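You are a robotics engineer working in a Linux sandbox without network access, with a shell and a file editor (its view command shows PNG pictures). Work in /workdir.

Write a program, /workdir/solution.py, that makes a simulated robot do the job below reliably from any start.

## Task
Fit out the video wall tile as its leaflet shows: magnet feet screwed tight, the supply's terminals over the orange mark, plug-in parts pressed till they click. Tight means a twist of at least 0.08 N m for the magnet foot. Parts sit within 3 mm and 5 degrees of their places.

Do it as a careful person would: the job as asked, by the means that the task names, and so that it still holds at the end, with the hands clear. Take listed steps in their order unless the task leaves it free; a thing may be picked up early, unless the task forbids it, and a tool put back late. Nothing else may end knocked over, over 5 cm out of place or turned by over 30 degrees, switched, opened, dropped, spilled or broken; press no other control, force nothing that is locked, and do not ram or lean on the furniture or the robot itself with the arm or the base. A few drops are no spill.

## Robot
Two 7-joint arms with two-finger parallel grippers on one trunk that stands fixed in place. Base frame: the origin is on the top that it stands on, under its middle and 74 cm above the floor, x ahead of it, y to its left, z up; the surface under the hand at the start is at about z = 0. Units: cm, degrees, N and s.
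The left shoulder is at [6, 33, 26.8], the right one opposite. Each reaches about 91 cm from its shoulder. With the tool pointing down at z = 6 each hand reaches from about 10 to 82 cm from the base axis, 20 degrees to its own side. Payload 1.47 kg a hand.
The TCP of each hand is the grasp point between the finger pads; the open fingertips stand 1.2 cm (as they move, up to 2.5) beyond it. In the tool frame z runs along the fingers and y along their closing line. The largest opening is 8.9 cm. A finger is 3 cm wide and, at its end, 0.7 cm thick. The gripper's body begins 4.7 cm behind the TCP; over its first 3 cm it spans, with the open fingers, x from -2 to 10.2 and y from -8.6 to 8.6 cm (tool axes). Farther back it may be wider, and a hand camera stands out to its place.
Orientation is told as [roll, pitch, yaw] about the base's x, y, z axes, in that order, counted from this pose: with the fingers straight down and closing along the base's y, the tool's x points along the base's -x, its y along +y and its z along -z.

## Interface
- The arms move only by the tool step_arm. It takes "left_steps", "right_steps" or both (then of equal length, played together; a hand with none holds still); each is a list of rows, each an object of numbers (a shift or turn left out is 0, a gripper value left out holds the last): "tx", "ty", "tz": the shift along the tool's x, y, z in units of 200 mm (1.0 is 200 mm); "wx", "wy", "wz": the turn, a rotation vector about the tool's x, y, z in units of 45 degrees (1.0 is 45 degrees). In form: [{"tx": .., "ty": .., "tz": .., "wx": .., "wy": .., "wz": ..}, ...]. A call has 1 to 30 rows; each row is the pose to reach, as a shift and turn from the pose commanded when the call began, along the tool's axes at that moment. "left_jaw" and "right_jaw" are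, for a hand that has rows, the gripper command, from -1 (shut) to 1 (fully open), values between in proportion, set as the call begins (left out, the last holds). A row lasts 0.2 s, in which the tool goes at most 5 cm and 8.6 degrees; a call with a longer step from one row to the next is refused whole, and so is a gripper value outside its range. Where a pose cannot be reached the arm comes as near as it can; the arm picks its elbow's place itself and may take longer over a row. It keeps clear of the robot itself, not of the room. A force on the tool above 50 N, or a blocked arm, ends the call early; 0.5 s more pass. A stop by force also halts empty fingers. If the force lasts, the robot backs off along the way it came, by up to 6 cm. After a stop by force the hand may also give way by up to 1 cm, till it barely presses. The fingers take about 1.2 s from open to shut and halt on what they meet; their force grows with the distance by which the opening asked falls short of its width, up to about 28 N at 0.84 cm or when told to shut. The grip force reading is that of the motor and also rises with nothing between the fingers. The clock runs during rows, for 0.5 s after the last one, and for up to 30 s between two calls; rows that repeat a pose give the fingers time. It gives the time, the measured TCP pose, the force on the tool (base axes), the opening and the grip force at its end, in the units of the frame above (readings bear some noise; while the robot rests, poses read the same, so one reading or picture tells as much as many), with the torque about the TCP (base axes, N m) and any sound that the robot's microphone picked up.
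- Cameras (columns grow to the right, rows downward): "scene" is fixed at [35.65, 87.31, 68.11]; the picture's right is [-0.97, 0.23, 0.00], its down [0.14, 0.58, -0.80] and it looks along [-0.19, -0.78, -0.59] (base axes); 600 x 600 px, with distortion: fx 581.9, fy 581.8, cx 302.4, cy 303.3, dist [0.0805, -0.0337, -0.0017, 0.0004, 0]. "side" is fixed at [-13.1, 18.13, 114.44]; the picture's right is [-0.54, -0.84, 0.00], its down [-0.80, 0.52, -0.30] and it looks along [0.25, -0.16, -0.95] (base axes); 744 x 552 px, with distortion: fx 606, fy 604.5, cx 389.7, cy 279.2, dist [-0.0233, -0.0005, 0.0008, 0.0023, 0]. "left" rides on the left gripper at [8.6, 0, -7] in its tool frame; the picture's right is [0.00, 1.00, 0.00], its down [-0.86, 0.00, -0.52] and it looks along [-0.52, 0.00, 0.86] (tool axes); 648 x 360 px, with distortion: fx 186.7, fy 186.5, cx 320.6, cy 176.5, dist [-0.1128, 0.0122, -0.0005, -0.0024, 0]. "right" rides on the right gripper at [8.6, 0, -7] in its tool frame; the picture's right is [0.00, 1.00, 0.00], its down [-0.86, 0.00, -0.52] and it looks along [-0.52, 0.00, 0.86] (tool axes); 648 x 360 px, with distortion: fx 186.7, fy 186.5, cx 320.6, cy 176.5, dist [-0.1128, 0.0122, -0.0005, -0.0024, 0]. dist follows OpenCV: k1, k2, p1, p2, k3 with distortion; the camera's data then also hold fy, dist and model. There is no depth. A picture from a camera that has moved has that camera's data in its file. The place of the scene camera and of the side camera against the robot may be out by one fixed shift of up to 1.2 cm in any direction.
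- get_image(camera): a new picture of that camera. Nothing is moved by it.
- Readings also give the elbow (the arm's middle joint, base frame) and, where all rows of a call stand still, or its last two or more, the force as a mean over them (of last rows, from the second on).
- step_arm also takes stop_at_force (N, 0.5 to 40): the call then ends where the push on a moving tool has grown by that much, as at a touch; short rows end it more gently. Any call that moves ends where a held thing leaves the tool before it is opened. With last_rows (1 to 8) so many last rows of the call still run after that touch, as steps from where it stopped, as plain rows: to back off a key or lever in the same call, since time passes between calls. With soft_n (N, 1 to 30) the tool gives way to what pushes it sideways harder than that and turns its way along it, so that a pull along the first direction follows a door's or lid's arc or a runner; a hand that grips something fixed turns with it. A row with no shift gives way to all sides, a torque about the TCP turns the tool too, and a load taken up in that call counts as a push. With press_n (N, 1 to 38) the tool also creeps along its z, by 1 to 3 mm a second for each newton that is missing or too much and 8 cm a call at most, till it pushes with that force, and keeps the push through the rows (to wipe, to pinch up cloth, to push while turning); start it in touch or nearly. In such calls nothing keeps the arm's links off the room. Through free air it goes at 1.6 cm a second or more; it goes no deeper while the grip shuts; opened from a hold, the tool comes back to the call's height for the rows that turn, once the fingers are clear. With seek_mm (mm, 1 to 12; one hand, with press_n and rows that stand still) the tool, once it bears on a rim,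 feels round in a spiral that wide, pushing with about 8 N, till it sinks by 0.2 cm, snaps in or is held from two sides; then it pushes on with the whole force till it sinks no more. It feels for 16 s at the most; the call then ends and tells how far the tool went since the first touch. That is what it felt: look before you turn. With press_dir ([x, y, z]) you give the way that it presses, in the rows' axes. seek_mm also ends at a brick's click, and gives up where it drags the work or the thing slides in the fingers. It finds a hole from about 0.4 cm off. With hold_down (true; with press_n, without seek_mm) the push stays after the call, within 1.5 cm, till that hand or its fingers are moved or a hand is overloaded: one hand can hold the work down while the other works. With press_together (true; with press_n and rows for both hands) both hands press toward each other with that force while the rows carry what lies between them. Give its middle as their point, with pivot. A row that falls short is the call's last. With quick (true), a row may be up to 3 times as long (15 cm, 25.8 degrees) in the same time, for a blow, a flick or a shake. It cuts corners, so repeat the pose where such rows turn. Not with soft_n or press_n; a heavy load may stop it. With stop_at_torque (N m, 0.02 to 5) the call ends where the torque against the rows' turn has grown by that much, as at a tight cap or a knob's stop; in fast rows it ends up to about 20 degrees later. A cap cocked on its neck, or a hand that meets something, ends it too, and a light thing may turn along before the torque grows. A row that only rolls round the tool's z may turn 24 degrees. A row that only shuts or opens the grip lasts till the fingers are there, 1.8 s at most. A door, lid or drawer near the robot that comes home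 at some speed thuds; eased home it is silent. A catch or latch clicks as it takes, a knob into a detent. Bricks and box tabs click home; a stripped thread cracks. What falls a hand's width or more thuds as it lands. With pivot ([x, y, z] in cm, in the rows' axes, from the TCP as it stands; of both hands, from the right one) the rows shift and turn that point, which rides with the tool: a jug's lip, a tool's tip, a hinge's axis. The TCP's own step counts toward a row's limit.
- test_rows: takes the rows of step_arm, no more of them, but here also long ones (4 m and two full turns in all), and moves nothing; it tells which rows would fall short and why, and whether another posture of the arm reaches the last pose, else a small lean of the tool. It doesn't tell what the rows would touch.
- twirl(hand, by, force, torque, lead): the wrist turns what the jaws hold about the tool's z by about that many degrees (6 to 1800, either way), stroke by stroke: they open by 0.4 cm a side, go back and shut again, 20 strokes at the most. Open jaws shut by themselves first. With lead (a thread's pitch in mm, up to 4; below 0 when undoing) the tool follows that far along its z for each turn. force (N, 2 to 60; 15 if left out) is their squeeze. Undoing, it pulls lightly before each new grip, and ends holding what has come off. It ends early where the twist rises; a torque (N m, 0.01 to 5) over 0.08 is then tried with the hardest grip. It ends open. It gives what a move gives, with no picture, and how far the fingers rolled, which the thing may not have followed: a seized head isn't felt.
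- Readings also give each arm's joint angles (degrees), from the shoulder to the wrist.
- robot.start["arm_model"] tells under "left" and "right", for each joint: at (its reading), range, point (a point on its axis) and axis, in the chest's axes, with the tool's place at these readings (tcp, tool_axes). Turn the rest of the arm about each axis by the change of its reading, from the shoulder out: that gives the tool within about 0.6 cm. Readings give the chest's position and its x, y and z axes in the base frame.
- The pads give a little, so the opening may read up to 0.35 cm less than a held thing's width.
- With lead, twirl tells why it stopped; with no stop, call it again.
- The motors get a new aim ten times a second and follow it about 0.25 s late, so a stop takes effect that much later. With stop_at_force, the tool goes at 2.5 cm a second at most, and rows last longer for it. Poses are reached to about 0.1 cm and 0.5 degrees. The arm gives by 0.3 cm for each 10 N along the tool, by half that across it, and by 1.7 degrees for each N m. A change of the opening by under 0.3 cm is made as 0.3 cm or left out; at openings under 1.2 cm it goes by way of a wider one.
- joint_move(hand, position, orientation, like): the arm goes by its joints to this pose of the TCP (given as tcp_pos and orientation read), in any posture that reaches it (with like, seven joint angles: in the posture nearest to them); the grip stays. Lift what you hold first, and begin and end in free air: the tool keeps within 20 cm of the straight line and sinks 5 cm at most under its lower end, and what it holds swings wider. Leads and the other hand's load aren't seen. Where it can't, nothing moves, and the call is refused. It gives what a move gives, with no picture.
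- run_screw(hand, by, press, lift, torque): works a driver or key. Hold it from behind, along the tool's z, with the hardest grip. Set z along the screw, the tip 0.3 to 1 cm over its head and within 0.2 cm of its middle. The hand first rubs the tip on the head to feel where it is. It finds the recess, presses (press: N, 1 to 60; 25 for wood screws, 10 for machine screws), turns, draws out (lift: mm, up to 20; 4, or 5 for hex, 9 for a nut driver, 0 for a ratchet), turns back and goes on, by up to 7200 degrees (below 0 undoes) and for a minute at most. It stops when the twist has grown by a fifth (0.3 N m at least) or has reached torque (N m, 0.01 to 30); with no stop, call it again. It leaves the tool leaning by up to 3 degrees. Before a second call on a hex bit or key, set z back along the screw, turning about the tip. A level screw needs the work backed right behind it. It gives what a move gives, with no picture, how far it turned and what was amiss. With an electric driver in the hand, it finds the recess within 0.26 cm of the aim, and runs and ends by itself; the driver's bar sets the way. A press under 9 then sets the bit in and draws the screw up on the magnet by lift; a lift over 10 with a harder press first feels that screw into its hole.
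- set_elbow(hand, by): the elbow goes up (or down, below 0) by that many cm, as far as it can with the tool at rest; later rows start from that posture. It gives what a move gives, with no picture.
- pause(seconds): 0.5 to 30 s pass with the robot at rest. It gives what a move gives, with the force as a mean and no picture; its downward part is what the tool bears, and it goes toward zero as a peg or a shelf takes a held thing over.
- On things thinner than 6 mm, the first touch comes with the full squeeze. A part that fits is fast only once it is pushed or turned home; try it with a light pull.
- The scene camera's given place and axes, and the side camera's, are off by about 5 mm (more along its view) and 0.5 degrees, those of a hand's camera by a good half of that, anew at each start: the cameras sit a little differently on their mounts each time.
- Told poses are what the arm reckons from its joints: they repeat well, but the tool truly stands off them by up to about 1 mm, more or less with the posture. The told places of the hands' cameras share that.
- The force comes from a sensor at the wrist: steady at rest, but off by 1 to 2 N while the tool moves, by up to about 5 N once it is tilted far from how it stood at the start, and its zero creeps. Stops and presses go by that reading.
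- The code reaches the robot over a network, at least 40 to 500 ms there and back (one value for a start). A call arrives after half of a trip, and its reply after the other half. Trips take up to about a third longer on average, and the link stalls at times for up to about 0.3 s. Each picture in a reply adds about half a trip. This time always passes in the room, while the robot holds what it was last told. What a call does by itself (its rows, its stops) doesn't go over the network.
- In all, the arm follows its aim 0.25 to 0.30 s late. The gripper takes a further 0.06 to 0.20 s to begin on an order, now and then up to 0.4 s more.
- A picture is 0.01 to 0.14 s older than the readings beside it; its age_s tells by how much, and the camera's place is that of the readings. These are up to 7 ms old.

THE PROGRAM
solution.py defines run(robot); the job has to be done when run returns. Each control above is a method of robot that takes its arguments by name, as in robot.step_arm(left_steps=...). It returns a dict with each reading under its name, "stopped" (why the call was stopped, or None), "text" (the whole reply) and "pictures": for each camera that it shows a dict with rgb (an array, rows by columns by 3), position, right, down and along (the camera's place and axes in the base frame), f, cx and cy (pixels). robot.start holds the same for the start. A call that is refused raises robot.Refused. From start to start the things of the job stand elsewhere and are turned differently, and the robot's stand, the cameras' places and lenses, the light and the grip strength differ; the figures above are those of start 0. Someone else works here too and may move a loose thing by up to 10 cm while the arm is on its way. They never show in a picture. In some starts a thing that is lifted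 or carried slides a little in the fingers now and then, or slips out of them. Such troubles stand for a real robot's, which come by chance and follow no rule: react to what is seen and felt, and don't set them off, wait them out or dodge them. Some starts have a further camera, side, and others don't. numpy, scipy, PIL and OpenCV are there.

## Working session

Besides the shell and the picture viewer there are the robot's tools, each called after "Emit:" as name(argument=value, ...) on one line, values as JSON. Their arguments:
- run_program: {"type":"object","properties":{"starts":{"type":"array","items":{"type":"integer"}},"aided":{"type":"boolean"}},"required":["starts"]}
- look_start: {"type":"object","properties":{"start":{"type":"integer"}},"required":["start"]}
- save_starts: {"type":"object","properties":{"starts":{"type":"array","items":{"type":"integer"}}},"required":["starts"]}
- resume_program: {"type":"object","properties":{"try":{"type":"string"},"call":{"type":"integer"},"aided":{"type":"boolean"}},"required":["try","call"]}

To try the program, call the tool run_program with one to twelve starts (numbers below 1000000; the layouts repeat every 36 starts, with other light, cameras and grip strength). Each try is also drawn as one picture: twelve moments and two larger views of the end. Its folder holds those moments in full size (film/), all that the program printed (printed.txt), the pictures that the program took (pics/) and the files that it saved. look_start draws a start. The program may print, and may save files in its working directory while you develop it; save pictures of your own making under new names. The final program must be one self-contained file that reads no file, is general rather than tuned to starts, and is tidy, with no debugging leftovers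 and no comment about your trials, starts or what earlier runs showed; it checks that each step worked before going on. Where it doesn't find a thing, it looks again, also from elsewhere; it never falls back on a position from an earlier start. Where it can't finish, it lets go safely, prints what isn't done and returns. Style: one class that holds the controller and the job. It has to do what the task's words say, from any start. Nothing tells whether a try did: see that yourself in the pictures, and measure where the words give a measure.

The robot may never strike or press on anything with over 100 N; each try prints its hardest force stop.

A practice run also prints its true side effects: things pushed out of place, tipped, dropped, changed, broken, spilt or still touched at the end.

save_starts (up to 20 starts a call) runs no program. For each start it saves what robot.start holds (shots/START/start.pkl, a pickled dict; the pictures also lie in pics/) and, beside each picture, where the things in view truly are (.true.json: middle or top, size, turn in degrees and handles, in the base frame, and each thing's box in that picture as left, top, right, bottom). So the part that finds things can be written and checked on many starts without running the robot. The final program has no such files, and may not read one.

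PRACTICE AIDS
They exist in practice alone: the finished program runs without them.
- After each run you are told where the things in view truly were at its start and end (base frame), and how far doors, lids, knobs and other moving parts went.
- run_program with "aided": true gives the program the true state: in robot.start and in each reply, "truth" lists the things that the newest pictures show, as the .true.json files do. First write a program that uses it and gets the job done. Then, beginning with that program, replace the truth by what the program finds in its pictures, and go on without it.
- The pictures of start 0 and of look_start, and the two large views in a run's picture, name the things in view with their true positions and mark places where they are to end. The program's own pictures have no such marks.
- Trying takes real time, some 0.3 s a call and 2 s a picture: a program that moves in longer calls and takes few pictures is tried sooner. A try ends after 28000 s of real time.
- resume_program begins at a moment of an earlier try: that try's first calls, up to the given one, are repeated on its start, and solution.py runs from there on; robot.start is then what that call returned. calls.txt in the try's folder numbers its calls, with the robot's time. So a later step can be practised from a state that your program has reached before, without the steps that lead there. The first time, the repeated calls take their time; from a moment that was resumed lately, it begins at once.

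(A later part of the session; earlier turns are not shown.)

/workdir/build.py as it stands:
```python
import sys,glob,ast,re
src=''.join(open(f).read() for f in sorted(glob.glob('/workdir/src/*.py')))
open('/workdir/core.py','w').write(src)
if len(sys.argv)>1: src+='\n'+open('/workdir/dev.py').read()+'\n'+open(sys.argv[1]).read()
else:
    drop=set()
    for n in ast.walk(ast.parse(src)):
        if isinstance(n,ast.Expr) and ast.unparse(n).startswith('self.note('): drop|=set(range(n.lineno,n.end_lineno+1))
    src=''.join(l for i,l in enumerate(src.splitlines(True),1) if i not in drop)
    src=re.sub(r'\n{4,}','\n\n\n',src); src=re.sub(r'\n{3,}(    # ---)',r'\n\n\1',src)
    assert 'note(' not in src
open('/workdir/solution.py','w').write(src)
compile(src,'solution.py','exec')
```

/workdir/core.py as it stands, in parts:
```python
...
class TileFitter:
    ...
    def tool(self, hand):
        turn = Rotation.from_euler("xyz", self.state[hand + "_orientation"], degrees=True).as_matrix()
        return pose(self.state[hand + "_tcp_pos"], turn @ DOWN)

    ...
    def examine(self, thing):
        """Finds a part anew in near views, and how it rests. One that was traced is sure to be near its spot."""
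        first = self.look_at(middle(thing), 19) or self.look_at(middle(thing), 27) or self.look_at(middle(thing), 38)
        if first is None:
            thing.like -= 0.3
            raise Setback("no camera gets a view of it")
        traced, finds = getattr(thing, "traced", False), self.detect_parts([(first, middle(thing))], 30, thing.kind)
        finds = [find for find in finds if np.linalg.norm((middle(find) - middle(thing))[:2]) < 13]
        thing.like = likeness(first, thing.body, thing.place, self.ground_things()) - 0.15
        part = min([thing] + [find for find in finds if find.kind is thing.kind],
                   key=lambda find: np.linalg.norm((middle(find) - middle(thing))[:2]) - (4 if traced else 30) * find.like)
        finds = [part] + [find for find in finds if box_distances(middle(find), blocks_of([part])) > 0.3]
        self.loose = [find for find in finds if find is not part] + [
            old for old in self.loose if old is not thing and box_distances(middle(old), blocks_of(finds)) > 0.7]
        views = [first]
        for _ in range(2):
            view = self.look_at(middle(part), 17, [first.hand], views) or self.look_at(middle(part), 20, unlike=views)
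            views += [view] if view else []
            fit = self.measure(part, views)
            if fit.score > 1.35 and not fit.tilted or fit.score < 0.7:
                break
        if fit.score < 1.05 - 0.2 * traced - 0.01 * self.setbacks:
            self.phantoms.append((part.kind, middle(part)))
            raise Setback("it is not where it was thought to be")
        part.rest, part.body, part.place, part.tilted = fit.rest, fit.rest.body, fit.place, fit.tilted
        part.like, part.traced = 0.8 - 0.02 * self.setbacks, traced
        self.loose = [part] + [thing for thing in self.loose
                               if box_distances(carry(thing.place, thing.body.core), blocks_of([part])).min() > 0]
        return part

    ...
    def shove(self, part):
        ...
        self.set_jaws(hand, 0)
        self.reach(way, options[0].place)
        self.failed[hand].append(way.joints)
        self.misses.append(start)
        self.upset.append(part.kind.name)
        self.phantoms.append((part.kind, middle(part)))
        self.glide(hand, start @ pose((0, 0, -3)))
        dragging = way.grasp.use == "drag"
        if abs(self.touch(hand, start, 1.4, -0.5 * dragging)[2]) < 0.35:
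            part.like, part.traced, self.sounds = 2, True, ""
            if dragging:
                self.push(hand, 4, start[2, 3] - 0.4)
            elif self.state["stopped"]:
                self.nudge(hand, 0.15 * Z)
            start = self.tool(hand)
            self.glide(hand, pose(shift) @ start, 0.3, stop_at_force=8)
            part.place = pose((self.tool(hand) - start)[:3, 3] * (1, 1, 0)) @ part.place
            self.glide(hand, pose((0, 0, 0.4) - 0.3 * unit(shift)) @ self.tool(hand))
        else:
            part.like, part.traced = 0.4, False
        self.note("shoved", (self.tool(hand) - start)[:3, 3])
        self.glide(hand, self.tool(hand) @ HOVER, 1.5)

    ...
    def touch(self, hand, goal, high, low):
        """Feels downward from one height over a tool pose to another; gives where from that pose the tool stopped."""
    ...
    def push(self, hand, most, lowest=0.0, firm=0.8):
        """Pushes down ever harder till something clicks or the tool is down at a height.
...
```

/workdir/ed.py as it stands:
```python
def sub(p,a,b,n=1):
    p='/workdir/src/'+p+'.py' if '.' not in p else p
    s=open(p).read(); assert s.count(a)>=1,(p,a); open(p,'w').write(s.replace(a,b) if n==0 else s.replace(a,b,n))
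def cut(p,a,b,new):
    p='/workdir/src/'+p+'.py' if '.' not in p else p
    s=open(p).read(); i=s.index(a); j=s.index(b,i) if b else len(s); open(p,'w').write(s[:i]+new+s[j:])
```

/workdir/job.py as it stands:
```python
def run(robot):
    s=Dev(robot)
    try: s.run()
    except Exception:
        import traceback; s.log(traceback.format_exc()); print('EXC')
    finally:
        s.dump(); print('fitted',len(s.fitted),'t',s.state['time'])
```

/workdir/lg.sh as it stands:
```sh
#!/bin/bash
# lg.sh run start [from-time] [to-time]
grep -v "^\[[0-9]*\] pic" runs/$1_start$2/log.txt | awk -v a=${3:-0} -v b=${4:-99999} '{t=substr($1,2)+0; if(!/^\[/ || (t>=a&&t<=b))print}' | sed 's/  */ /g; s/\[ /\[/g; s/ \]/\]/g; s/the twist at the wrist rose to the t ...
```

Emit:
resume_program(try="066_start9", call=747, aided=true)

```text
start 9: the program ran to its end; ended at 1731 s after 149 calls; force stops 0; side effects: none; picture: runs/070_start9/film.png
truly, at the start (base frame, cm): power supply middle [6.1, -55.9, 1.5], turned 115.0 degrees; hub cover middle [39.7, -56.1, 1.5], turned -2.0 degrees; magnet foot middle [15.2, -40.3, 1.2], turned -130.0 degrees; magnet foot middle [12.0, -23.6, 1.2], turned 96.0 degrees; magnet foot middle [25.9, 2.1, 1.0], turned 3.0 degrees; magnet foot middle [32.3, 7.2, 1.2], turned 151.0 degrees; locating pin middle [27.4, -19.2, 0.7], turned 9.0 degrees; locating pin middle [11.5, -5.2, 0.7], turned 29.0 degrees; side lock middle [5.6, -16.3, 0.8], turned -141.0 degrees; side lock middle [22.3, 6.3, 0.8], turned -89.0 degrees; power inlet middle [39.7, -71.4, 1.4], turned 90.0 degrees; power outlet middle [57.1, -64.4, 1.4], turned -12.0 degrees; carrying handle middle [49.5, -9.4, 0.9], turned -63.0 degrees; hub board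 middle [18.0, -56.9, 0.9], turned -69.0 degrees; receiving card middle [23.1, -83.9, 0.8], turned 69.0 degrees; lock holder middle [38.5, -7.0, 0.7], turned -90.0 degrees
truly, at the end (base frame, cm): power supply middle [6.1, -55.9, 1.5], turned 115.0 degrees; hub cover middle [39.7, -56.1, 1.5], turned -2.0 degrees; magnet foot middle [21.4, -44.0, 3.9], turned 61.0 degrees; magnet foot middle [41.6, -44.1, 4.2], turned 93.0 degrees; magnet foot middle [41.6, -23.9, 4.2], turned 87.0 degrees; magnet foot middle [21.4, -23.8, 4.2], turned 11.0 degrees; locating pin middle [27.4, -19.5, 0.7], turned -81.0 degrees; locating pin middle [11.5, -5.2, 0.7], turned 29.0 degrees; side lock middle [5.6, -16.3, 0.8], turned -141.0 degrees; side lock middle [22.3, 6.3, 0.8], turned -89.0 degrees; power inlet middle [39.7, -71.4, 1.4], turned 90.0 degrees; power outlet middle [57.1, -64.4, 1.4], turned -12.0 degrees; carrying handle middle [49.5, -9.3, 0.9], turned -63.0 degrees; hub board middle [18.0, -56.9, 0.9], turned -69.0 degrees; receiving card middle [23.1, -83.9, 0.8], turned 69.0 degrees; video wall tile middle [31.5, -34.0, 2.2], turned -90.0 degrees
```

Emit:
resume_program(try="066_start13", call=482, aided=true)

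```text
start 13: the program ran to its end; ended at 1078 s after 97 calls; force stops 0; side effects: none; picture: runs/071_start13/film.png
truly, at the start (base frame, cm): power supply middle [30.5, -69.9, 1.5], turned 120.0 degrees; hub cover middle [17.9, -49.6, 1.5], turned 2.0 degrees; magnet foot middle [10.2, -17.0, 1.2], turned -37.0 degrees; magnet foot middle [18.6, -20.2, 1.2], turned -83.0 degrees; magnet foot middle [27.7, -13.2, 1.2], turned -149.0 degrees; magnet foot middle [54.3, -5.5, 1.2], turned -99.0 degrees; locating pin middle [20.7, -37.1, 0.6], turned 128.0 degrees; locating pin middle [9.2, -12.5, 0.7], turned -158.0 degrees; side lock middle [41.4, 10.5, 0.8], turned 88.0 degrees; side lock middle [13.6, 5.8, 0.8], turned -54.0 degrees; power inlet middle [32.5, -48.3, 1.4], turned 106.0 degrees; power outlet middle [40.5, -50.2, 1.4], turned -68.0 degrees; carrying handle middle [40.3, -12.6, 0.7], turned 176.0 degrees; hub board middle [49.4, -71.2, 0.9], turned -17.0 degrees; receiving card middle [52.0, -58.8, 0.8], turned 12.0 degrees; lock holder middle [43.5, -2.0, 0.7], turned -90.0 degrees
truly, at the end (base frame, cm): power supply middle [30.5, -69.9, 1.5], turned 120.0 degrees; hub cover middle [17.9, -49.6, 1.5], turned 2.0 degrees; magnet foot middle [46.5, -39.2, 4.2], turned -6.0 degrees; magnet foot middle [26.4, -18.9, 4.2], turned 58.0 degrees; magnet foot middle [46.6, -19.0, 4.2], turned -143.0 degrees; magnet foot middle [52.0, -23.1, 0.9], turned -69.0 degrees; locating pin middle [20.7, -37.1, 0.6], turned 128.0 degrees; locating pin middle [9.2, -12.5, 0.7], turned -158.0 degrees; side lock middle [41.4, 10.5, 0.8], turned 88.0 degrees; side lock middle [13.6, 5.8, 0.8], turned -54.0 degrees; power inlet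 middle [32.5, -48.3, 1.4], turned 106.0 degrees; power outlet middle [40.5, -50.2, 1.4], turned -68.0 degrees; carrying handle middle [40.3, -12.6, 0.7], turned 176.0 degrees; hub board middle [49.4, -71.2, 0.9], turned -17.0 degrees; receiving card middle [52.0, -58.8, 0.8], turned 12.0 degrees; tile leaflet middle [62.3, -30.9, 13.3], turned -91.0 degrees
```

```bash
cd /workdir; for a in "070 9" "071 13"; do echo == $a; ./lg.sh $a | cut -c1-140 | grep -vE " -- foot|TRUE|probe|in hand|road" | head -50; done
```

```text
== 070 9
[1329] restored 1328.8 advance
[1351] measured 1 [46.51 -39.81 0.95] [1.68 1.68 1.47] 90.0
[1351] shove right push [0. 22. 0.] 1.23 [0.71 -0. -0.71]
[1377] shoved [-0.02 21.66 0.27]
[1379] foot: the fingers had no room to take it
[1381] sidestep right 2.45 3.83
[1396] measured 1 [46.57 -18.9 0.98] [1.54 1.35 1.24] 90.0
[1417] take left move 1.96 2.32 [0.07 4.02] 0.51 0.81 13.05
[1456] measured 1 [39.97 2.29 1.02] [1.62 1.61 1.54] 90.0
[1462] take left give 1.96 3.46 [0.07 1.43] 0.8 0.74 0.01
[1491] meet [0.08 0.76] [-0.07 -0.03 0.01] 2.72 [16.96 -7.4 10.4]
[1514] refused right [40.54 -40.6 16.97] [28.9 -37.2 -41.7 166.2 101. 15.9 -58.8] 73.13
[1514] refused right [46.08 -44.45 25.14] [28.9 -37.2 -41.7 166.2 101. 15.9 -58.8] 36.57
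[1532] rim -0.01
[1560] twirl 330.0 [30. -14. -56. 156. 158. -34. 53.] 56.02 [-0.02 0.06 -0.1]
[1562] elbow [62. -57. -73. 164. 116. -64. 105.] 43.9 [-0.01 0.04 -0.08] None [0. -0.1 0.4]
[1591] twirl 330.0 [50. -31. -67. 160. 135. -42. 54.] 53.11 [-0.04 0.1 -0.2]
[1593] elbow [63. -60. -73. 165. 114. -65. 78.] 42.91 [-0.03 0.1 -0.21] None [-0.2 -0.2 -0.1]
[1621] twirl 330.0 [56. -40. -69. 163. 125. -49. 36.] 50.29 [-0.06 0.09 -0.19]
[1622] elbow [62. -59. -73. 165. 114. -65. 48.] 43.4 [-0.05 0.09 -0.2] None [-0.1 0.1 -0.1]
[1643] twirl 330.0 [15. -10. -43. 156. 165. -32. 135.] 56.29 [-0.06 0.12 -0.31]
[1644] > set_elbow r by=-12.89 tcp [21.35 -44.03 6.57] F [-0.1 0. 0.] mean None M [-0.01 0. 0.] w 2.96 | {'right hand out of reach, approach
[1644] elbow [49. -28. -66. 160. 137. -40. 172.] 53.7 [-0.03 0.12 -0.32] None [-0.1 0. 0.]
[1673] twirl 330.0 [25. -12. -51. 156. 161. -33. 112.] 56.2 [-0.06 0.09 -0.29]
[1674] elbow [63. -58. -73. 165. 114. -64. 168.] 43.62 [-0.03 0.11 -0.31] None [0. 0.1 -0.1]
[1702] twirl 330.0 [35. -15. -58. 157. 154. -34. 92.] 55.81 [-0.03 0.1 -0.37]
[1704] elbow [64. -58. -74. 165. 114. -65. 140.] 43.39 [-0.02 0.08 -0.38] None [-0.4 -0.2 -0.1]
[1729] twirl 161.0 tight [59. -43. -71. 163. 123. -52. 66.] 49.41 [0.02 0.11 -0.46]
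[1729] turned 2141.0 tight 
[1729] at [0.02 0.11 -0.02]
[1731] foot fitted
== 071 13
[879] restored 879.0 advance
[892] measured 3 [51.98 -23.1 0.99] [1.41 1.4 1.4] 42.0
[892] shove left drag [0. 16. 0.] -0.65 [0.37 -0. -0.93]
[916] shoved [-0. -0.07 -0.38]
[918] foot: the fingers had no room to take it
[918] foot: no camera gets a view of it
[918] foot: no camera gets a view of it
[931] measured 1 [46.6 -38.64 1.21] [-0.74 -0.77 -0.77] TILTED 133.0
[931] foot: it is not where it was thought to be
[963] measured 1 [3.61 2.79 0.98] [0.51 0.5 0.49] 90.0
[963] foot: it is not where it was thought to be
[963] sidestep right 3.54 2.38
[970] traced
[970] foot: it had to be searched for
[973] sidestep right 3.9 3.9
[984] measured 3 [54.52 -9.82 0.88] [0.78 0.74 0.55] TILTED 6.27
[991] measured 1 [54.27 -10.23 0.98] [0.52 0.51 0.5] 90.0
[991] foot: it is not where it was thought to be
[1006] measured 3 [50.26 1.78 0.87] [0.63 0.61 0.61] TILTED 80.89
[1006] foot: it is not where it was thought to be
[1006] foot: no camera gets a view of it
[1020] measured 1 [36.51 -19.51 4.69] [0.58 0.58 0.57] TILTED 81.65
[1020] foot: it is not where it was thought to be
[1038] measured 3 [50.31 -6.24 1.39] [0.52 0.51 0.51] TILTED 84.25
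[1038] foot: it is not where it was thought to be
[1078] foot: it had to be searched for
```

```bash
cd /workdir && cat > e6.py <<'E'
from ed import *
sub('j_hand','''        if abs(self.touch(hand, start, 1.4, -0.5 * dragging)[2]) < 0.35:
''','''        if -0.6 < self.touch(hand, start, 1.4, -0.8 * dragging)[2] < 0.35:
''')
sub('j_hand','''self.push(hand, 4, start[2, 3] - 0.4)''','''self.push(hand, 4, self.tool(hand)[2, 3] - 0.3)''')
sub('j_hand','''part.like, part.traced = 0.4, False''','''part.like, part.traced = 0.4 * part.score, False''')
sub('h_find','''part.like, part.traced = 0.8 - 0.02 * self.setbacks, traced''','''part.like, part.traced, part.score = 0.8 - 0.02 * self.setbacks, traced, fit.score''')
E
python3 e6.py; python3 build.py job.py
```

```text
(no output)
```

Emit:
run_program(starts=[155,156,157,158,159,160,161,162,163,164,165,166], aided=true)

```text
start 155: the program ran to its end; ended at 2495 s after 1398 calls; force stops 0; side effects: none; picture: runs/072_start155/film.png
truly, at the start (base frame, cm): power supply middle [24.7, -38.8, 1.5], turned -14.0 degrees; hub cover middle [43.3, -42.1, 1.5], turned -81.0 degrees; magnet foot middle [33.9, 22.5, 1.2], turned 129.0 degrees; magnet foot middle [15.7, 18.2, 1.2], turned -80.0 degrees; magnet foot middle [56.6, 9.9, 1.2], turned -77.0 degrees; magnet foot middle [17.4, -18.9, 1.2], turned -20.0 degrees; locating pin middle [16.6, -25.7, 0.7], turned -99.0 degrees; locating pin middle [32.6, -1.5, 0.7], turned 32.0 degrees; side lock middle [42.3, 22.7, 0.8], turned 144.0 degrees; side lock middle [10.6, -11.1, 0.8], turned 101.0 degrees; power inlet middle [12.7, -43.7, 1.4], turned -166.0 degrees; power outlet middle [41.0, -53.5, 1.4], turned -112.0 degrees; carrying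 handle middle [53.8, 19.0, 0.7], turned 115.0 degrees; hub board middle [29.5, -65.1, 0.9], turned -158.0 degrees; receiving card middle [52.3, -59.4, 0.8], turned 102.0 degrees; lock holder middle [43.5, 8.0, 0.7], turned -90.0 degrees
truly, at the end (base frame, cm): power supply middle [31.2, -19.0, 3.9], turned -90.0 degrees; hub cover middle [37.8, -18.9, 3.9], turned 90.0 degrees; magnet foot middle [26.4, -29.1, 3.9], turned 169.0 degrees; magnet foot middle [46.6, -29.1, 3.9], turned 64.0 degrees; magnet foot middle [26.4, -8.9, 3.9], turned -134.0 degrees; magnet foot middle [46.6, -8.9, 3.9], turned 80.0 degrees; locating pin middle [47.1, -24.2, 4.1], turned -4.0 degrees; locating pin middle [47.1, -13.8, 4.1], turned -5.0 degrees; side lock middle [36.5, -29.2, 3.7], turned -90.0 degrees; side lock middle [36.5, -8.8, 3.7], turned -90.0 degrees; power inlet middle [26.3, -14.4, 4.0], turned -49.0 degrees; power outlet middle [26.3, -23.6, 4.0], turned -7.0 degrees; carrying handle middle [43.5, -19.0, 4.7], turned -90.0 degrees; hub board middle [37.9, -19.0, 3.4], turned 90.0 degrees; receiving card middle [37.9, -19.0, 4.0], turned 90.0 degrees; narrow led module middle [28.9, 45.0, 6.4], turned -90.0 degrees
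fitted 15 t 2494.7

start 156: the program ran to its end; ended at 2626 s after 1381 calls; force stops 0; side effects: none; picture: runs/072_start156/film.png
truly, at the start (base frame, cm): power supply middle [12.5, -16.9, 1.5], turned -111.0 degrees; hub cover middle [45.1, -27.0, 1.5], turned -102.0 degrees; magnet foot middle [38.2, 42.1, 1.2], turned 168.0 degrees; magnet foot middle [21.4, 35.1, 1.0], turned -90.0 degrees; magnet foot middle [20.1, 12.1, 1.2], turned 179.0 degrees; magnet foot middle [19.4, 33.2, 1.2], turned 101.0 degrees; locating pin middle [19.1, 16.3, 0.7], turned 68.0 degrees; locating pin middle [20.2, 3.2, 0.7], turned -165.0 degrees; side lock middle [13.4, 17.5, 0.8], turned 61.0 degrees; side lock middle [35.4, 16.6, 0.8], turned 107.0 degrees; power inlet middle [61.7, -36.4, 1.4], turned -20.0 degrees; power outlet middle [36.3, -48.9, 1.4], turned 102.0 degrees; carrying handle middle [46.9, 30.9, 2.6], turned -84.0 degrees; hub board middle [27.4, -22.4, 0.9], turned -79.0 degrees; receiving card middle [56.9, -26.4, 0.8], turned 126.0 degrees; tile leaflet middle [62.1, 2.6, 13.3], turned -89.0 degrees
truly, at the end (base frame, cm): power supply middle [31.2, 1.0, 3.9], turned -90.0 degrees; hub cover middle [37.9, 1.0, 3.9], turned 90.0 degrees; magnet foot middle [26.4, -9.1, 3.9], turned 44.0 degrees; magnet foot middle [46.6, -9.1, 3.9], turned -149.0 degrees; magnet foot middle [26.4, 11.1, 3.9], turned 134.0 degrees; magnet foot middle [46.6, 11.1, 3.9], turned -138.0 degrees; locating pin middle [47.0, -4.2, 4.1], turned 171.0 degrees; locating pin middle [47.1, 6.2, 4.2], turned -11.0 degrees; side lock middle [36.5, -9.2, 3.7], turned -90.0 degrees; side lock middle [36.5, 11.2, 3.7], turned -90.0 degrees;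 power inlet middle [26.3, 5.6, 4.0], turned 55.0 degrees; power outlet middle [26.3, -3.6, 4.0], turned 57.0 degrees; carrying handle middle [43.5, 1.0, 4.7], turned 90.0 degrees; hub board middle [37.9, 1.0, 3.4], turned -90.0 degrees; receiving card middle [37.9, 1.0, 4.1], turned 89.0 degrees; narrow led module middle [28.9, 65.0, 6.4], turned -90.0 degrees
fitted 15 t 2626.2

start 157: the program ran to its end; ended at 2484 s after 1134 calls; force stops 1, the hardest at 50 N; side effects: none; picture: runs/072_start157/film.png
truly, at the start (base frame, cm): power supply middle [30.5, -69.9, 1.5], turned 120.0 degrees; hub cover middle [17.9, -49.5, 1.5], turned 2.0 degrees; magnet foot middle [10.2, -17.0, 1.2], turned -37.0 degrees; magnet foot middle [18.6, -20.2, 1.2], turned -83.0 degrees; magnet foot middle [27.7, -13.2, 1.2], turned -149.0 degrees; magnet foot middle [54.3, -5.5, 1.2], turned -99.0 degrees; locating pin middle [20.7, -37.1, 0.6], turned 128.0 degrees; locating pin middle [9.2, -12.5, 0.7], turned -158.0 degrees; side lock middle [41.4, 10.5, 0.8], turned 88.0 degrees; side lock middle [13.6, 5.8, 0.8], turned -54.0 degrees; power inlet middle [32.5, -48.3, 1.4], turned 106.0 degrees; power outlet middle [40.5, -50.2, 1.4], turned -68.0 degrees; carrying handle middle [40.3, -12.6, 0.7], turned 176.0 degrees; hub board middle [49.4, -71.2, 0.9], turned -17.0 degrees; receiving card middle [52.0, -58.8, 0.8], turned 12.0 degrees; lock holder middle [43.5, -2.0, 0.7], turned -90.0 degrees
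truly, at the end (base frame, cm): power supply middle [31.2, -28.9, 3.9], turned -90.0 degrees; hub cover middle [37.9, -29.0, 3.9], turned 90.0 degrees; magnet foot middle [46.5, -39.1, 3.9], turned -77.0 degrees; magnet foot middle [46.5, -18.9, 3.9], turned -31.0 degrees; magnet foot middle [26.3, -18.8, 3.9], turned -50.0 degrees; magnet foot middle [26.3, -39.0, 3.9], turned 70.0 degrees; locating pin middle [47.0, -34.1, 4.1], turned -80.0 degrees; locating pin middle [47.0, -23.8, 4.1], turned -179.0 degrees; side lock middle [36.4, -18.7, 3.7], turned 90.0 degrees; side lock middle [36.4, -39.1, 3.7], turned 90.0 degrees; power inlet middle [26.2, -24.3, 4.0], turned 16.0 degrees; power outlet middle [26.2, -33.5, 4.0], turned 113.0 degrees; carrying handle middle [43.4, -29.0, 4.7], turned -90.0 degrees; hub board middle [37.8, -28.9, 3.4], turned -90.0 degrees; receiving card middle [37.8, -29.0, 4.0], turned -90.0 degrees; corner post middle [37.3, 72.0, 7.5], turned -90.0 degrees
fitted 15 t 2484.2

start 158: the program ran to its end; ended at 2605 s after 1427 calls; force stops 1, the hardest at 50 N; side effects: none; picture: runs/072_start158/film.png
truly, at the start (base frame, cm): power supply middle [11.4, -10.6, 1.5], turned -140.0 degrees; hub cover middle [41.7, -27.6, 1.5], turned -84.0 degrees; magnet foot middle [28.3, 35.5, 1.2], turned 3.0 degrees; magnet foot middle [12.3, 10.0, 1.2], turned -99.0 degrees; magnet foot middle [18.7, 30.5, 1.2], turned 39.0 degrees; magnet foot middle [42.7, 13.3, 1.2], turned -2.0 degrees; locating pin middle [37.3, 38.6, 0.7], turned -4.0 degrees; locating pin middle [29.7, 11.4, 0.7], turned 141.0 degrees; side lock middle [47.6, 39.4, 0.8], turned 27.0 degrees; side lock middle [15.1, 2.1, 0.8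], turned -31.0 degrees; power inlet middle [19.7, -52.1, 1.4], turned -18.0 degrees; power outlet middle [53.5, -37.9, 1.4], turned -114.0 degrees; carrying handle middle [54.7, 27.6, 0.7], turned 86.0 degrees; hub board middle [28.1, -39.8, 0.9], turned -130.0 degrees; receiving card middle [47.8, -53.0, 0.8], turned 83.0 degrees; tile leaflet middle [62.0, -2.8, 13.3], turned -92.0 degrees
truly, at the end (base frame, cm): power supply middle [31.3, -4.0, 3.9], turned -90.0 degrees; hub cover middle [37.9, -4.0, 3.9], turned -90.0 degrees; magnet foot middle [26.4, -14.2, 3.9], turned -57.0 degrees; magnet foot middle [46.6, 6.0, 3.9], turned 179.0 degrees; magnet foot middle [46.6, -14.2, 3.9], turned -161.0 degrees; magnet foot middle [26.4, 6.0, 3.9], turned 81.0 degrees; locating pin middle [47.1, 1.2, 4.1], turned 11.0 degrees; locating pin middle [47.1, -9.3, 4.1], turned 144.0 degrees; side lock middle [36.5, -14.3, 3.7], turned -90.0 degrees; side lock middle [36.5, 6.1, 3.7], turned 90.0 degrees; power inlet middle [26.3, 0.5, 4.0], turned 173.0 degrees; power outlet middle [26.3, -8.7, 4.0], turned 129.0 degrees; carrying handle middle [43.5, -4.1, 4.7], turned -90.0 degrees; hub board middle [37.9, -4.1, 3.4], turned 90.0 degrees; receiving card middle [37.9, -4.1, 4.0], turned 90.0 degrees; narrow led module middle [28.9, 60.0, 6.4], turned -90.0 degrees
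fitted 15 t 2604.8

start 159: the program ran to its end; ended at 2333 s after 1193 calls; force stops 1, the hardest at 50 N; side effects: none; picture: runs/072_start159/film.png
truly, at the start (base frame, cm): power supply middle [57.3, -42.5, 1.5], turned -10.0 degrees; hub cover middle [11.0, -49.2, 1.5], turned -33.0 degrees; magnet foot middle [10.7, 2.7, 1.2], turned -38.0 degrees; magnet foot middle [32.5, 26.7, 1.2], turned -129.0 degrees; magnet foot middle [8.9, 10.7, 1.2], turned -163.0 degrees; magnet foot middle [22.0, 28.7, 1.2], turned 176.0 degrees; locating pin middle [33.4, 2.9, 0.7], turned -180.0 degrees; locating pin middle [44.3, 3.6, 0.7], turned 95.0 degrees; side lock middle [12.2, 19.8, 0.8], turned 71.0 degrees; side lock middle [38.7, 27.6, 0.8], turned -9.0 degrees; power inlet middle [13.5, -22.7, 1.4], turned -80.0 degrees; power outlet middle [33.5, -47.2, 1.4], turned 137.0 degrees; carrying handle middle [42.1, 13.0, 2.6], turned -90.0 degrees; hub board middle [32.4, -33.6, 0.9], turned -39.0 degrees; receiving card middle [45.3, -57.8, 0.8], turned 29.0 degrees; lock holder middle [38.5, 13.0, 0.7], turned -90.0 degrees
truly, at the end (base frame, cm): power supply middle [26.3, -13.9, 3.9], turned -90.0 degrees; hub cover middle [32.9, -14.0, 3.9], turned -90.0 degrees; magnet foot middle [21.4, -3.9, 3.9], turned 39.0 degrees; magnet foot middle [41.6, -3.9, 3.9], turned 14.0 degrees; magnet foot middle [41.6, -24.1, 3.9], turned -170.0 degrees; magnet foot middle [21.4, -24.1, 3.9], turned 62.0 degrees; locating pin middle [42.1, -8.8, 4.1], turned -171.0 degrees; locating pin middle [42.1, -19.2, 4.1], turned -11.0 degrees; side lock middle [31.4, -3.7, 3.7], turned -90.0 degrees; side lock middle [31.5, -24.2, 3.7],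 turned -90.0 degrees; power inlet middle [21.3, -9.4, 4.0], turned 81.0 degrees; power outlet middle [21.3, -18.6, 4.0], turned -14.0 degrees; carrying handle middle [38.5, -14.0, 4.7], turned 90.0 degrees; hub board middle [32.9, -14.0, 3.4], turned -90.0 degrees; receiving card middle [32.9, -13.9, 4.0], turned 90.0 degrees; narrow led module middle [23.9, 50.0, 6.4], turned -90.0 degrees
fitted 15 t 2332.7

start 160: the program ran to its end; ended at 2232 s after 1188 calls; force stops 1, the hardest at 50 N; side effects: none; picture: runs/072_start160/film.png
truly, at the start (base frame, cm): power supply middle [23.3, -37.3, 1.5], turned -128.0 degrees; hub cover middle [35.7, -37.7, 1.5], turned -92.0 degrees; magnet foot middle [12.1, 17.1, 1.2], turned -115.0 degrees; magnet foot middle [29.6, 5.1, 1.2], turned 60.0 degrees; magnet foot middle [15.8, 19.3, 1.0], turned 87.0 degrees; magnet foot middle [30.7, 27.1, 1.2], turned 97.0 degrees; locating pin middle [7.3, 21.8, 0.7], turned -82.0 degrees; locating pin middle [13.1, 5.1, 0.7], turned -21.0 degrees; side lock middle [30.1, 18.1, 0.8], turned -177.0 degrees; side lock middle [6.6, -8.5, 0.8], turned -18.0 degrees; power inlet middle [56.7, -53.1, 1.4], turned 113.0 degrees; power outlet middle [47.0, -43.9, 1.4], turned -175.0 degrees; carrying handle middle [49.9, 17.0, 0.7], turned -82.0 degrees; hub board middle [34.3, -61.1, 0.9], turned 175.0 degrees; receiving card middle [41.9, -52.2, 0.8], turned 142.0 degrees; lock holder middle [38.5, 13.0, 0.7], turned -90.0 degrees
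truly, at the end (base frame, cm): power supply middle [26.2, -14.0, 3.9], turned -90.0 degrees; hub cover middle [32.9, -14.1, 3.9], turned -90.0 degrees; magnet foot middle [41.5, -24.2, 3.9], turned 53.0 degrees; magnet foot middle [41.5, -4.0, 3.9], turned 108.0 degrees; magnet foot middle [21.3, -24.2, 3.9], turned 177.0 degrees; magnet foot middle [21.3, -4.0, 3.9], turned 84.0 degrees; locating pin middle [42.0, -19.2, 4.1], turned -13.0 degrees; locating pin middle [42.0, -8.8, 4.1], turned -15.0 degrees; side lock middle [31.4, -24.3, 3.7], turned -90.0 degrees; side lock middle [31.4, -3.9, 3.7], turned 89.0 degrees; power inlet middle [21.2, -9.5, 4.0], turned 153.0 degrees; power outlet middle [21.2, -18.7, 4.0], turned 81.0 degrees; carrying handle middle [38.4, -14.1, 4.7], turned 90.0 degrees; hub board middle [32.8, -14.1, 3.4], turned -90.0 degrees; receiving card middle [32.8, -14.0, 4.0], turned -90.0 degrees; narrow led module middle [23.9, 50.0, 6.4], turned -90.0 degrees
fitted 15 t 2231.9

start 161: the program ran to its end; ended at 1985 s after 1013 calls; force stops 0; side effects: none; picture: runs/072_start161/film.png
truly, at the start (base frame, cm): power supply middle [20.5, -24.1, 1.5], turned -88.0 degrees; hub cover middle [33.6, -22.3, 1.5], turned -95.0 degrees; magnet foot middle [31.4, 41.7, 1.2], turned -92.0 degrees; magnet foot middle [23.4, 18.4, 1.2], turned -19.0 degrees; magnet foot middle [32.2, 17.2, 1.0], turned 170.0 degrees; magnet foot middle [19.1, 20.5, 1.2], turned 178.0 degrees; locating pin middle [19.7, 12.7, 0.7], turned 92.0 degrees; locating pin middle [54.8, 35.8, 0.7], turned 75.0 degrees; side lock middle [43.3, 18.2, 0.8], turned -87.0 degrees; side lock middle [40.0, 40.3, 0.8], turned 143.0 degrees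; power inlet middle [41.1, -17.7, 1.4], turned -123.0 degrees; power outlet middle [48.8, -25.3, 1.4], turned -141.0 degrees; carrying handle middle [10.8, 11.7, 0.7], turned -156.0 degrees; hub board middle [56.7, -36.3, 0.9], turned -17.0 degrees; receiving card middle [61.3, -45.2, 0.8], turned -22.0 degrees; knurled knob middle [43.0, 53.0, 0.9], turned -90.0 degrees
truly, at the end (base frame, cm): power supply middle [31.3, 1.0, 3.9], turned -90.0 degrees; hub cover middle [37.9, 1.0, 3.9], turned -90.0 degrees; magnet foot middle [26.4, -9.1, 3.9], turned -13.0 degrees; magnet foot middle [26.4, 11.1, 3.9], turned 108.0 degrees; magnet foot middle [46.6, -9.1, 3.9], turned -26.0 degrees; magnet foot middle [46.6, 11.1, 3.9], turned -43.0 degrees; locating pin middle [47.1, -4.2, 4.1], turned -180.0 degrees; locating pin middle [47.1, 6.2, 4.1], turned 180.0 degrees; side lock middle [36.5, 11.2, 3.7], turned -90.0 degrees; side lock middle [36.5, -9.2, 3.7], turned 90.0 degrees; power inlet middle [26.3, 5.6, 4.0], turned -48.0 degrees; power outlet middle [26.3, -3.6, 4.0], turned -51.0 degrees; carrying handle middle [43.5, 1.0, 4.7], turned 90.0 degrees; hub board middle [37.9, 1.0, 3.4], turned 90.0 degrees; narrow led module middle [28.9, 65.0, 6.4], turned -90.0 degrees; narrow led module middle [34.3, 65.0, 6.4], turned -90.0 degrees
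fitted 15 t 1984.5

start 162: the program ran to its end; ended at 2314 s after 1215 calls; force stops 0; side effects: none; picture: runs/072_start162/film.png
truly, at the start (base frame, cm): power supply middle [11.5, -17.5, 1.5], turned 53.0 degrees; hub cover middle [31.8, -33.4, 1.5], turned -59.0 degrees; magnet foot middle [34.8, 34.1, 1.2], turned 162.0 degrees; magnet foot middle [34.4, 19.5, 1.2], turned -1.0 degrees; magnet foot middle [45.6, 44.3, 1.2], turned -36.0 degrees; magnet foot middle [19.1, 31.6, 1.2], turned 131.0 degrees; locating pin middle [10.6, 12.7, 0.7], turned -175.0 degrees; locating pin middle [31.2, 17.3, 0.7], turned 62.0 degrees; side lock middle [58.9, 30.8, 0.8], turned 69.0 degrees; side lock middle [10.2, -0.1, 0.8], turned 118.0 degrees; power inlet middle [43.1, -24.9, 1.4], turned 6.0 degrees; power outlet middle [44.9, -19.1, 1.4], turned 21.0 degrees; carrying handle middle [45.2, 17.1, 0.7], turned -178.0 degrees; hub board middle [46.4, -50.5, 0.9], turned -165.0 degrees; receiving card middle [53.3, -27.7, 0.8], turned -150.0 degrees; video wall tile middle [36.5, 1.0, 2.2], turned -90.0 degrees
truly, at the end (base frame, cm): power supply middle [31.2, 1.0, 3.9], turned -90.0 degrees; hub cover middle [37.9, 0.9, 3.9], turned -90.0 degrees; magnet foot middle [46.6, -9.2, 3.9], turned 64.0 degrees; magnet foot middle [46.6, 11.0, 3.9], turned -54.0 degrees; magnet foot middle [26.4, -9.1, 3.9], turned -148.0 degrees; magnet foot middle [26.4, 11.1, 3.9], turned -90.0 degrees; locating pin middle [47.1, -4.2, 4.1], turned 178.0 degrees; locating pin middle [47.1, 6.1, 4.1], turned 32.0 degrees; side lock middle [36.5, -9.2, 3.7], turned -90.0 degrees; side lock middle [36.5, 11.2, 3.7], turned -90.0 degrees; power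 inlet middle [26.3, 5.6, 4.0], turned -173.0 degrees; power outlet middle [26.3, -3.6, 4.0], turned 51.0 degrees; carrying handle middle [43.5, 0.9, 4.7], turned -90.0 degrees; hub board middle [37.9, 0.9, 3.4], turned -90.0 degrees; receiving card middle [37.9, 0.9, 4.0], turned 90.0 degrees; narrow led module middle [39.7, 65.0, 6.4], turned -90.0 degrees
fitted 15 t 2314.3

start 163: the program ran to its end; ended at 2029 s after 1036 calls; force stops 0; side effects: none; picture: runs/072_start163/film.png
truly, at the start (base frame, cm): power supply middle [14.2, -15.3, 1.5], turned -96.0 degrees; hub cover middle [40.7, -45.0, 1.5], turned 162.0 degrees; magnet foot middle [62.6, 27.4, 1.2], turned 111.0 degrees; magnet foot middle [36.3, 17.8, 1.2], turned -39.0 degrees; magnet foot middle [12.3, 3.0, 1.2], turned -135.0 degrees; magnet foot middle [18.6, 14.0, 1.2], turned 78.0 degrees; locating pin middle [19.2, 30.9, 0.7], turned 79.0 degrees; locating pin middle [25.4, 15.7, 0.6], turned 68.0 degrees; side lock middle [39.7, 39.8, 0.8], turned -128.0 degrees; side lock middle [27.0, 43.2, 0.8], turned -86.0 degrees; power inlet middle [23.2, -23.7, 1.4], turned -95.0 degrees; power outlet middle [43.0, -23.9, 1.4], turned -172.0 degrees; carrying handle middle [51.1, 30.1, 2.1], turned 86.0 degrees; hub board middle [52.2, -27.5, 0.9], turned -22.0 degrees; receiving card middle [40.6, -32.8, 0.8], turned 25.0 degrees; tile leaflet middle [62.4, 1.0, 13.3], turned -90.0 degrees
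truly, at the end (base frame, cm): power supply middle [31.2, 1.0, 3.9], turned -90.0 degrees; hub cover middle [37.9, 0.9, 3.9], turned -90.0 degrees; magnet foot middle [46.5, -9.2, 3.9], turned 165.0 degrees; magnet foot middle [46.6, 11.0, 3.9], turned -70.0 degrees; magnet foot middle [26.4, 11.0, 3.9], turned 68.0 degrees; magnet foot middle [26.3, -9.2, 3.9], turned 15.0 degrees; locating pin middle [47.0, 6.1, 4.1], turned 156.0 degrees; locating pin middle [47.1, -4.3, 4.1], turned 33.0 degrees; side lock middle [36.5, 11.1, 3.7], turned 90.0 degrees; side lock middle [36.4, -9.3, 3.7], turned 90.0 degrees; power inlet middle [26.3, 5.5, 4.0], turned -125.0 degrees; power outlet middle [26.3, -3.7, 4.0], turned 159.0 degrees; carrying handle middle [43.5, 0.9, 4.7], turned -90.0 degrees; hub board middle [37.9, 0.9, 3.4], turned 90.0 degrees; receiving card middle [37.8, 1.0, 4.0], turned 90.0 degrees; narrow led module middle [28.9, 65.0, 6.4], turned -90.0 degrees
fitted 15 t 2028.9

start 164: the program ran to its end; ended at 2997 s after 1484 calls; force stops 2, the hardest at 50 N; side effects: none; picture: runs/072_start164/film.png
truly, at the start (base frame, cm): power supply middle [38.3, -45.0, 1.5], turned -96.0 degrees; hub cover middle [41.0, -27.4, 1.5], turned -104.0 degrees; magnet foot middle [22.0, 35.3, 1.2], turned 52.0 degrees; magnet foot middle [28.2, 13.0, 1.2], turned 85.0 degrees; magnet foot middle [32.5, 37.7, 1.2], turned -118.0 degrees; magnet foot middle [12.6, -0.6, 1.2], turned -78.0 degrees; locating pin middle [28.7, 34.2, 0.7], turned 96.0 degrees; locating pin middle [41.7, 32.2, 0.7], turned 75.0 degrees; side lock middle [10.3, -7.4, 0.8], turned 114.0 degrees; side lock middle [56.6, 24.1, 0.8], turned -131.0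 degrees; power inlet middle [62.9, -35.7, 1.4], turned 56.0 degrees; power outlet middle [48.1, -54.1, 1.4], turned 106.0 degrees; carrying handle middle [8.2, 19.3, 0.7], turned -42.0 degrees; hub board middle [25.0, -29.7, 0.9], turned -169.0 degrees; receiving card middle [6.9, -20.7, 0.8], turned -37.0 degrees; lock holder middle [38.5, 23.0, 0.7], turned -90.0 degrees
truly, at the end (base frame, cm): power supply middle [26.2, -4.1, 3.9], turned -90.0 degrees; hub cover middle [32.9, -4.0, 3.9], turned -90.0 degrees; magnet foot middle [41.5, 6.1, 3.9], turned 165.0 degrees; magnet foot middle [41.5, -14.1, 3.9], turned -109.0 degrees; magnet foot middle [21.3, 6.1, 3.9], turned -107.0 degrees; magnet foot middle [21.3, -14.1, 3.9], turned 72.0 degrees; locating pin middle [42.0, 1.2, 4.1], turned -53.0 degrees; locating pin middle [42.0, -9.2, 4.2], turned -167.0 degrees; side lock middle [31.4, -14.2, 3.7], turned -90.0 degrees; side lock middle [31.4, 6.2, 3.7], turned 90.0 degrees; power inlet middle [21.2, 0.6, 4.0], turned -57.0 degrees; power outlet middle [21.2, -8.6, 4.0], turned -44.0 degrees; carrying handle middle [38.4, -4.0, 4.7], turned 90.0 degrees; hub board middle [32.8, -4.0, 3.4], turned -90.0 degrees; receiving card middle [32.8, -4.0, 4.0], turned -90.0 degrees; narrow led module middle [23.9, 60.0, 6.4], turned -90.0 degrees
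fitted 15 t 2997.2

start 165: the program ran to its end; ended at 2511 s after 906 calls; force stops 1, the hardest at 50 N; side effects: none; picture: runs/072_start165/film.png
truly, at the start (base frame, cm): power supply middle [15.9, -16.6, 1.5], turned 84.0 degrees; hub cover middle [52.5, -26.2, 1.5], turned -8.0 degrees; magnet foot middle [16.9, 16.2, 1.2], turned 91.0 degrees; magnet foot middle [19.8, 26.7, 1.2], turned -119.0 degrees; magnet foot middle [32.6, 39.1, 1.2], turned 176.0 degrees; magnet foot middle [42.9, 43.6, 1.2], turned 27.0 degrees; locating pin middle [12.7, 6.4, 0.7], turned 72.0 degrees; locating pin middle [35.3, 21.7, 0.7], turned -70.0 degrees; side lock middle [64.6, 27.7, 0.8], turned 27.0 degrees; side lock middle [40.9, 24.8, 1.6], turned -90.0 degrees; power inlet middle [40.3, -34.5, 1.4], turned -101.0 degrees; power outlet middle [48.6, -38.8, 1.4], turned -83.0 degrees; carrying handle middle [41.6, 18.3, 0.7], turned 169.0 degrees; hub board middle [35.9, -21.5, 0.9], turned -167.0 degrees; receiving card middle [16.4, -34.3, 0.8], turned 25.0 degrees; tile leaflet middle [62.4, 1.0, 13.3], turned -90.0 degrees
truly, at the end (base frame, cm): power supply middle [15.9, -16.6, 1.5], turned 84.0 degrees; hub cover middle [52.5, -26.2, 1.5], turned -8.0 degrees; magnet foot middle [26.3, -9.0, 3.9], turned -123.0 degrees; magnet foot middle [46.5, -9.0, 3.9], turned 164.0 degrees; magnet foot middle [46.5, 11.2, 3.9], turned 154.0 degrees; magnet foot middle [26.3, 11.2, 3.9], turned -39.0 degrees; locating pin middle [12.7, 6.4, 0.7], turned 72.0 degrees; locating pin middle [35.3, 21.7, 0.7], turned -70.0 degrees; side lock middle [64.6, 27.7, 0.8], turned 27.0 degrees; side lock middle [40.9, 24.8, 1.6], turned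 -90.0 degrees; power inlet middle [40.3, -34.5, 1.4], turned -101.0 degrees; power outlet middle [48.6, -38.8, 1.4], turned -83.0 degrees; carrying handle middle [41.6, 18.3, 0.7], turned 169.0 degrees; hub board middle [37.8, 1.1, 3.4], turned 90.0 degrees; receiving card middle [14.1, -33.8, 0.8], turned 86.0 degrees; narrow led module middle [28.9, 65.0, 6.4], turned -90.0 degrees
fitted 5 t 2510.7

start 166: the program ran to its end; ended at 2166 s after 1148 calls; force stops 0; side effects: none; picture: runs/072_start166/film.png
truly, at the start (base frame, cm): power supply middle [45.3, -71.0, 1.5], turned 52.0 degrees; hub cover middle [16.6, -68.2, 1.5], turned 173.0 degrees; magnet foot middle [19.3, -44.6, 1.2], turned -161.0 degrees; magnet foot middle [40.1, 2.4, 1.2], turned 92.0 degrees; magnet foot middle [35.3, -0.5, 1.2], turned -79.0 degrees; magnet foot middle [13.3, -20.9, 1.2], turned 176.0 degrees; locating pin middle [13.9, -12.7, 0.7], turned 94.0 degrees; locating pin middle [55.5, -13.7, 0.7], turned 62.0 degrees; side lock middle [35.9, -15.3, 0.8], turned -6.0 degrees; side lock middle [43.0, -23.4, 0.8], turned 82.0 degrees; power inlet middle [34.9, -58.9, 1.4], turned -156.0 degrees; power outlet middle [48.5, -83.0, 1.4], turned -8.0 degrees; carrying handle middle [50.7, 3.2, 0.7], turned 26.0 degrees; hub board middle [10.9, -45.6, 0.9], turned -99.0 degrees; receiving card middle [62.3, -68.4, 0.8], turned -95.0 degrees; lock holder middle [43.5, -12.0, 0.7], turned -90.0 degrees
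truly, at the end (base frame, cm): power supply middle [31.2, -38.9, 3.9], turned -90.0 degrees; hub cover middle [37.9, -38.9, 3.9], turned -90.0 degrees; magnet foot middle [46.6, -49.0, 3.9], turned 92.0 degrees; magnet foot middle [26.4, -28.8, 3.9], turned 24.0 degrees; magnet foot middle [46.6, -28.8, 3.9], turned 180.0 degrees; magnet foot middle [26.4, -49.0, 3.9], turned 173.0 degrees; locating pin middle [47.1, -44.1, 4.1], turned -169.0 degrees; locating pin middle [47.1, -33.8, 4.2], turned 165.0 degrees; side lock middle [36.5, -28.7, 3.7], turned 90.0 degrees; side lock middle [36.5, -49.1, 3.7], turned 90.0 degrees; power inlet middle [26.3, -34.3, 4.0], turned 84.0 degrees; power outlet middle [26.3, -43.5, 4.0], turned 164.0 degrees; carrying handle middle [43.5, -38.9, 4.7], turned -90.0 degrees; hub board middle [37.9, -38.9, 3.4], turned -90.0 degrees; receiving card middle [37.9, -39.0, 4.1], turned -90.0 degrees; corner post middle [37.3, 62.0, 7.5], turned -90.0 degrees
fitted 15 t 2166.0
```

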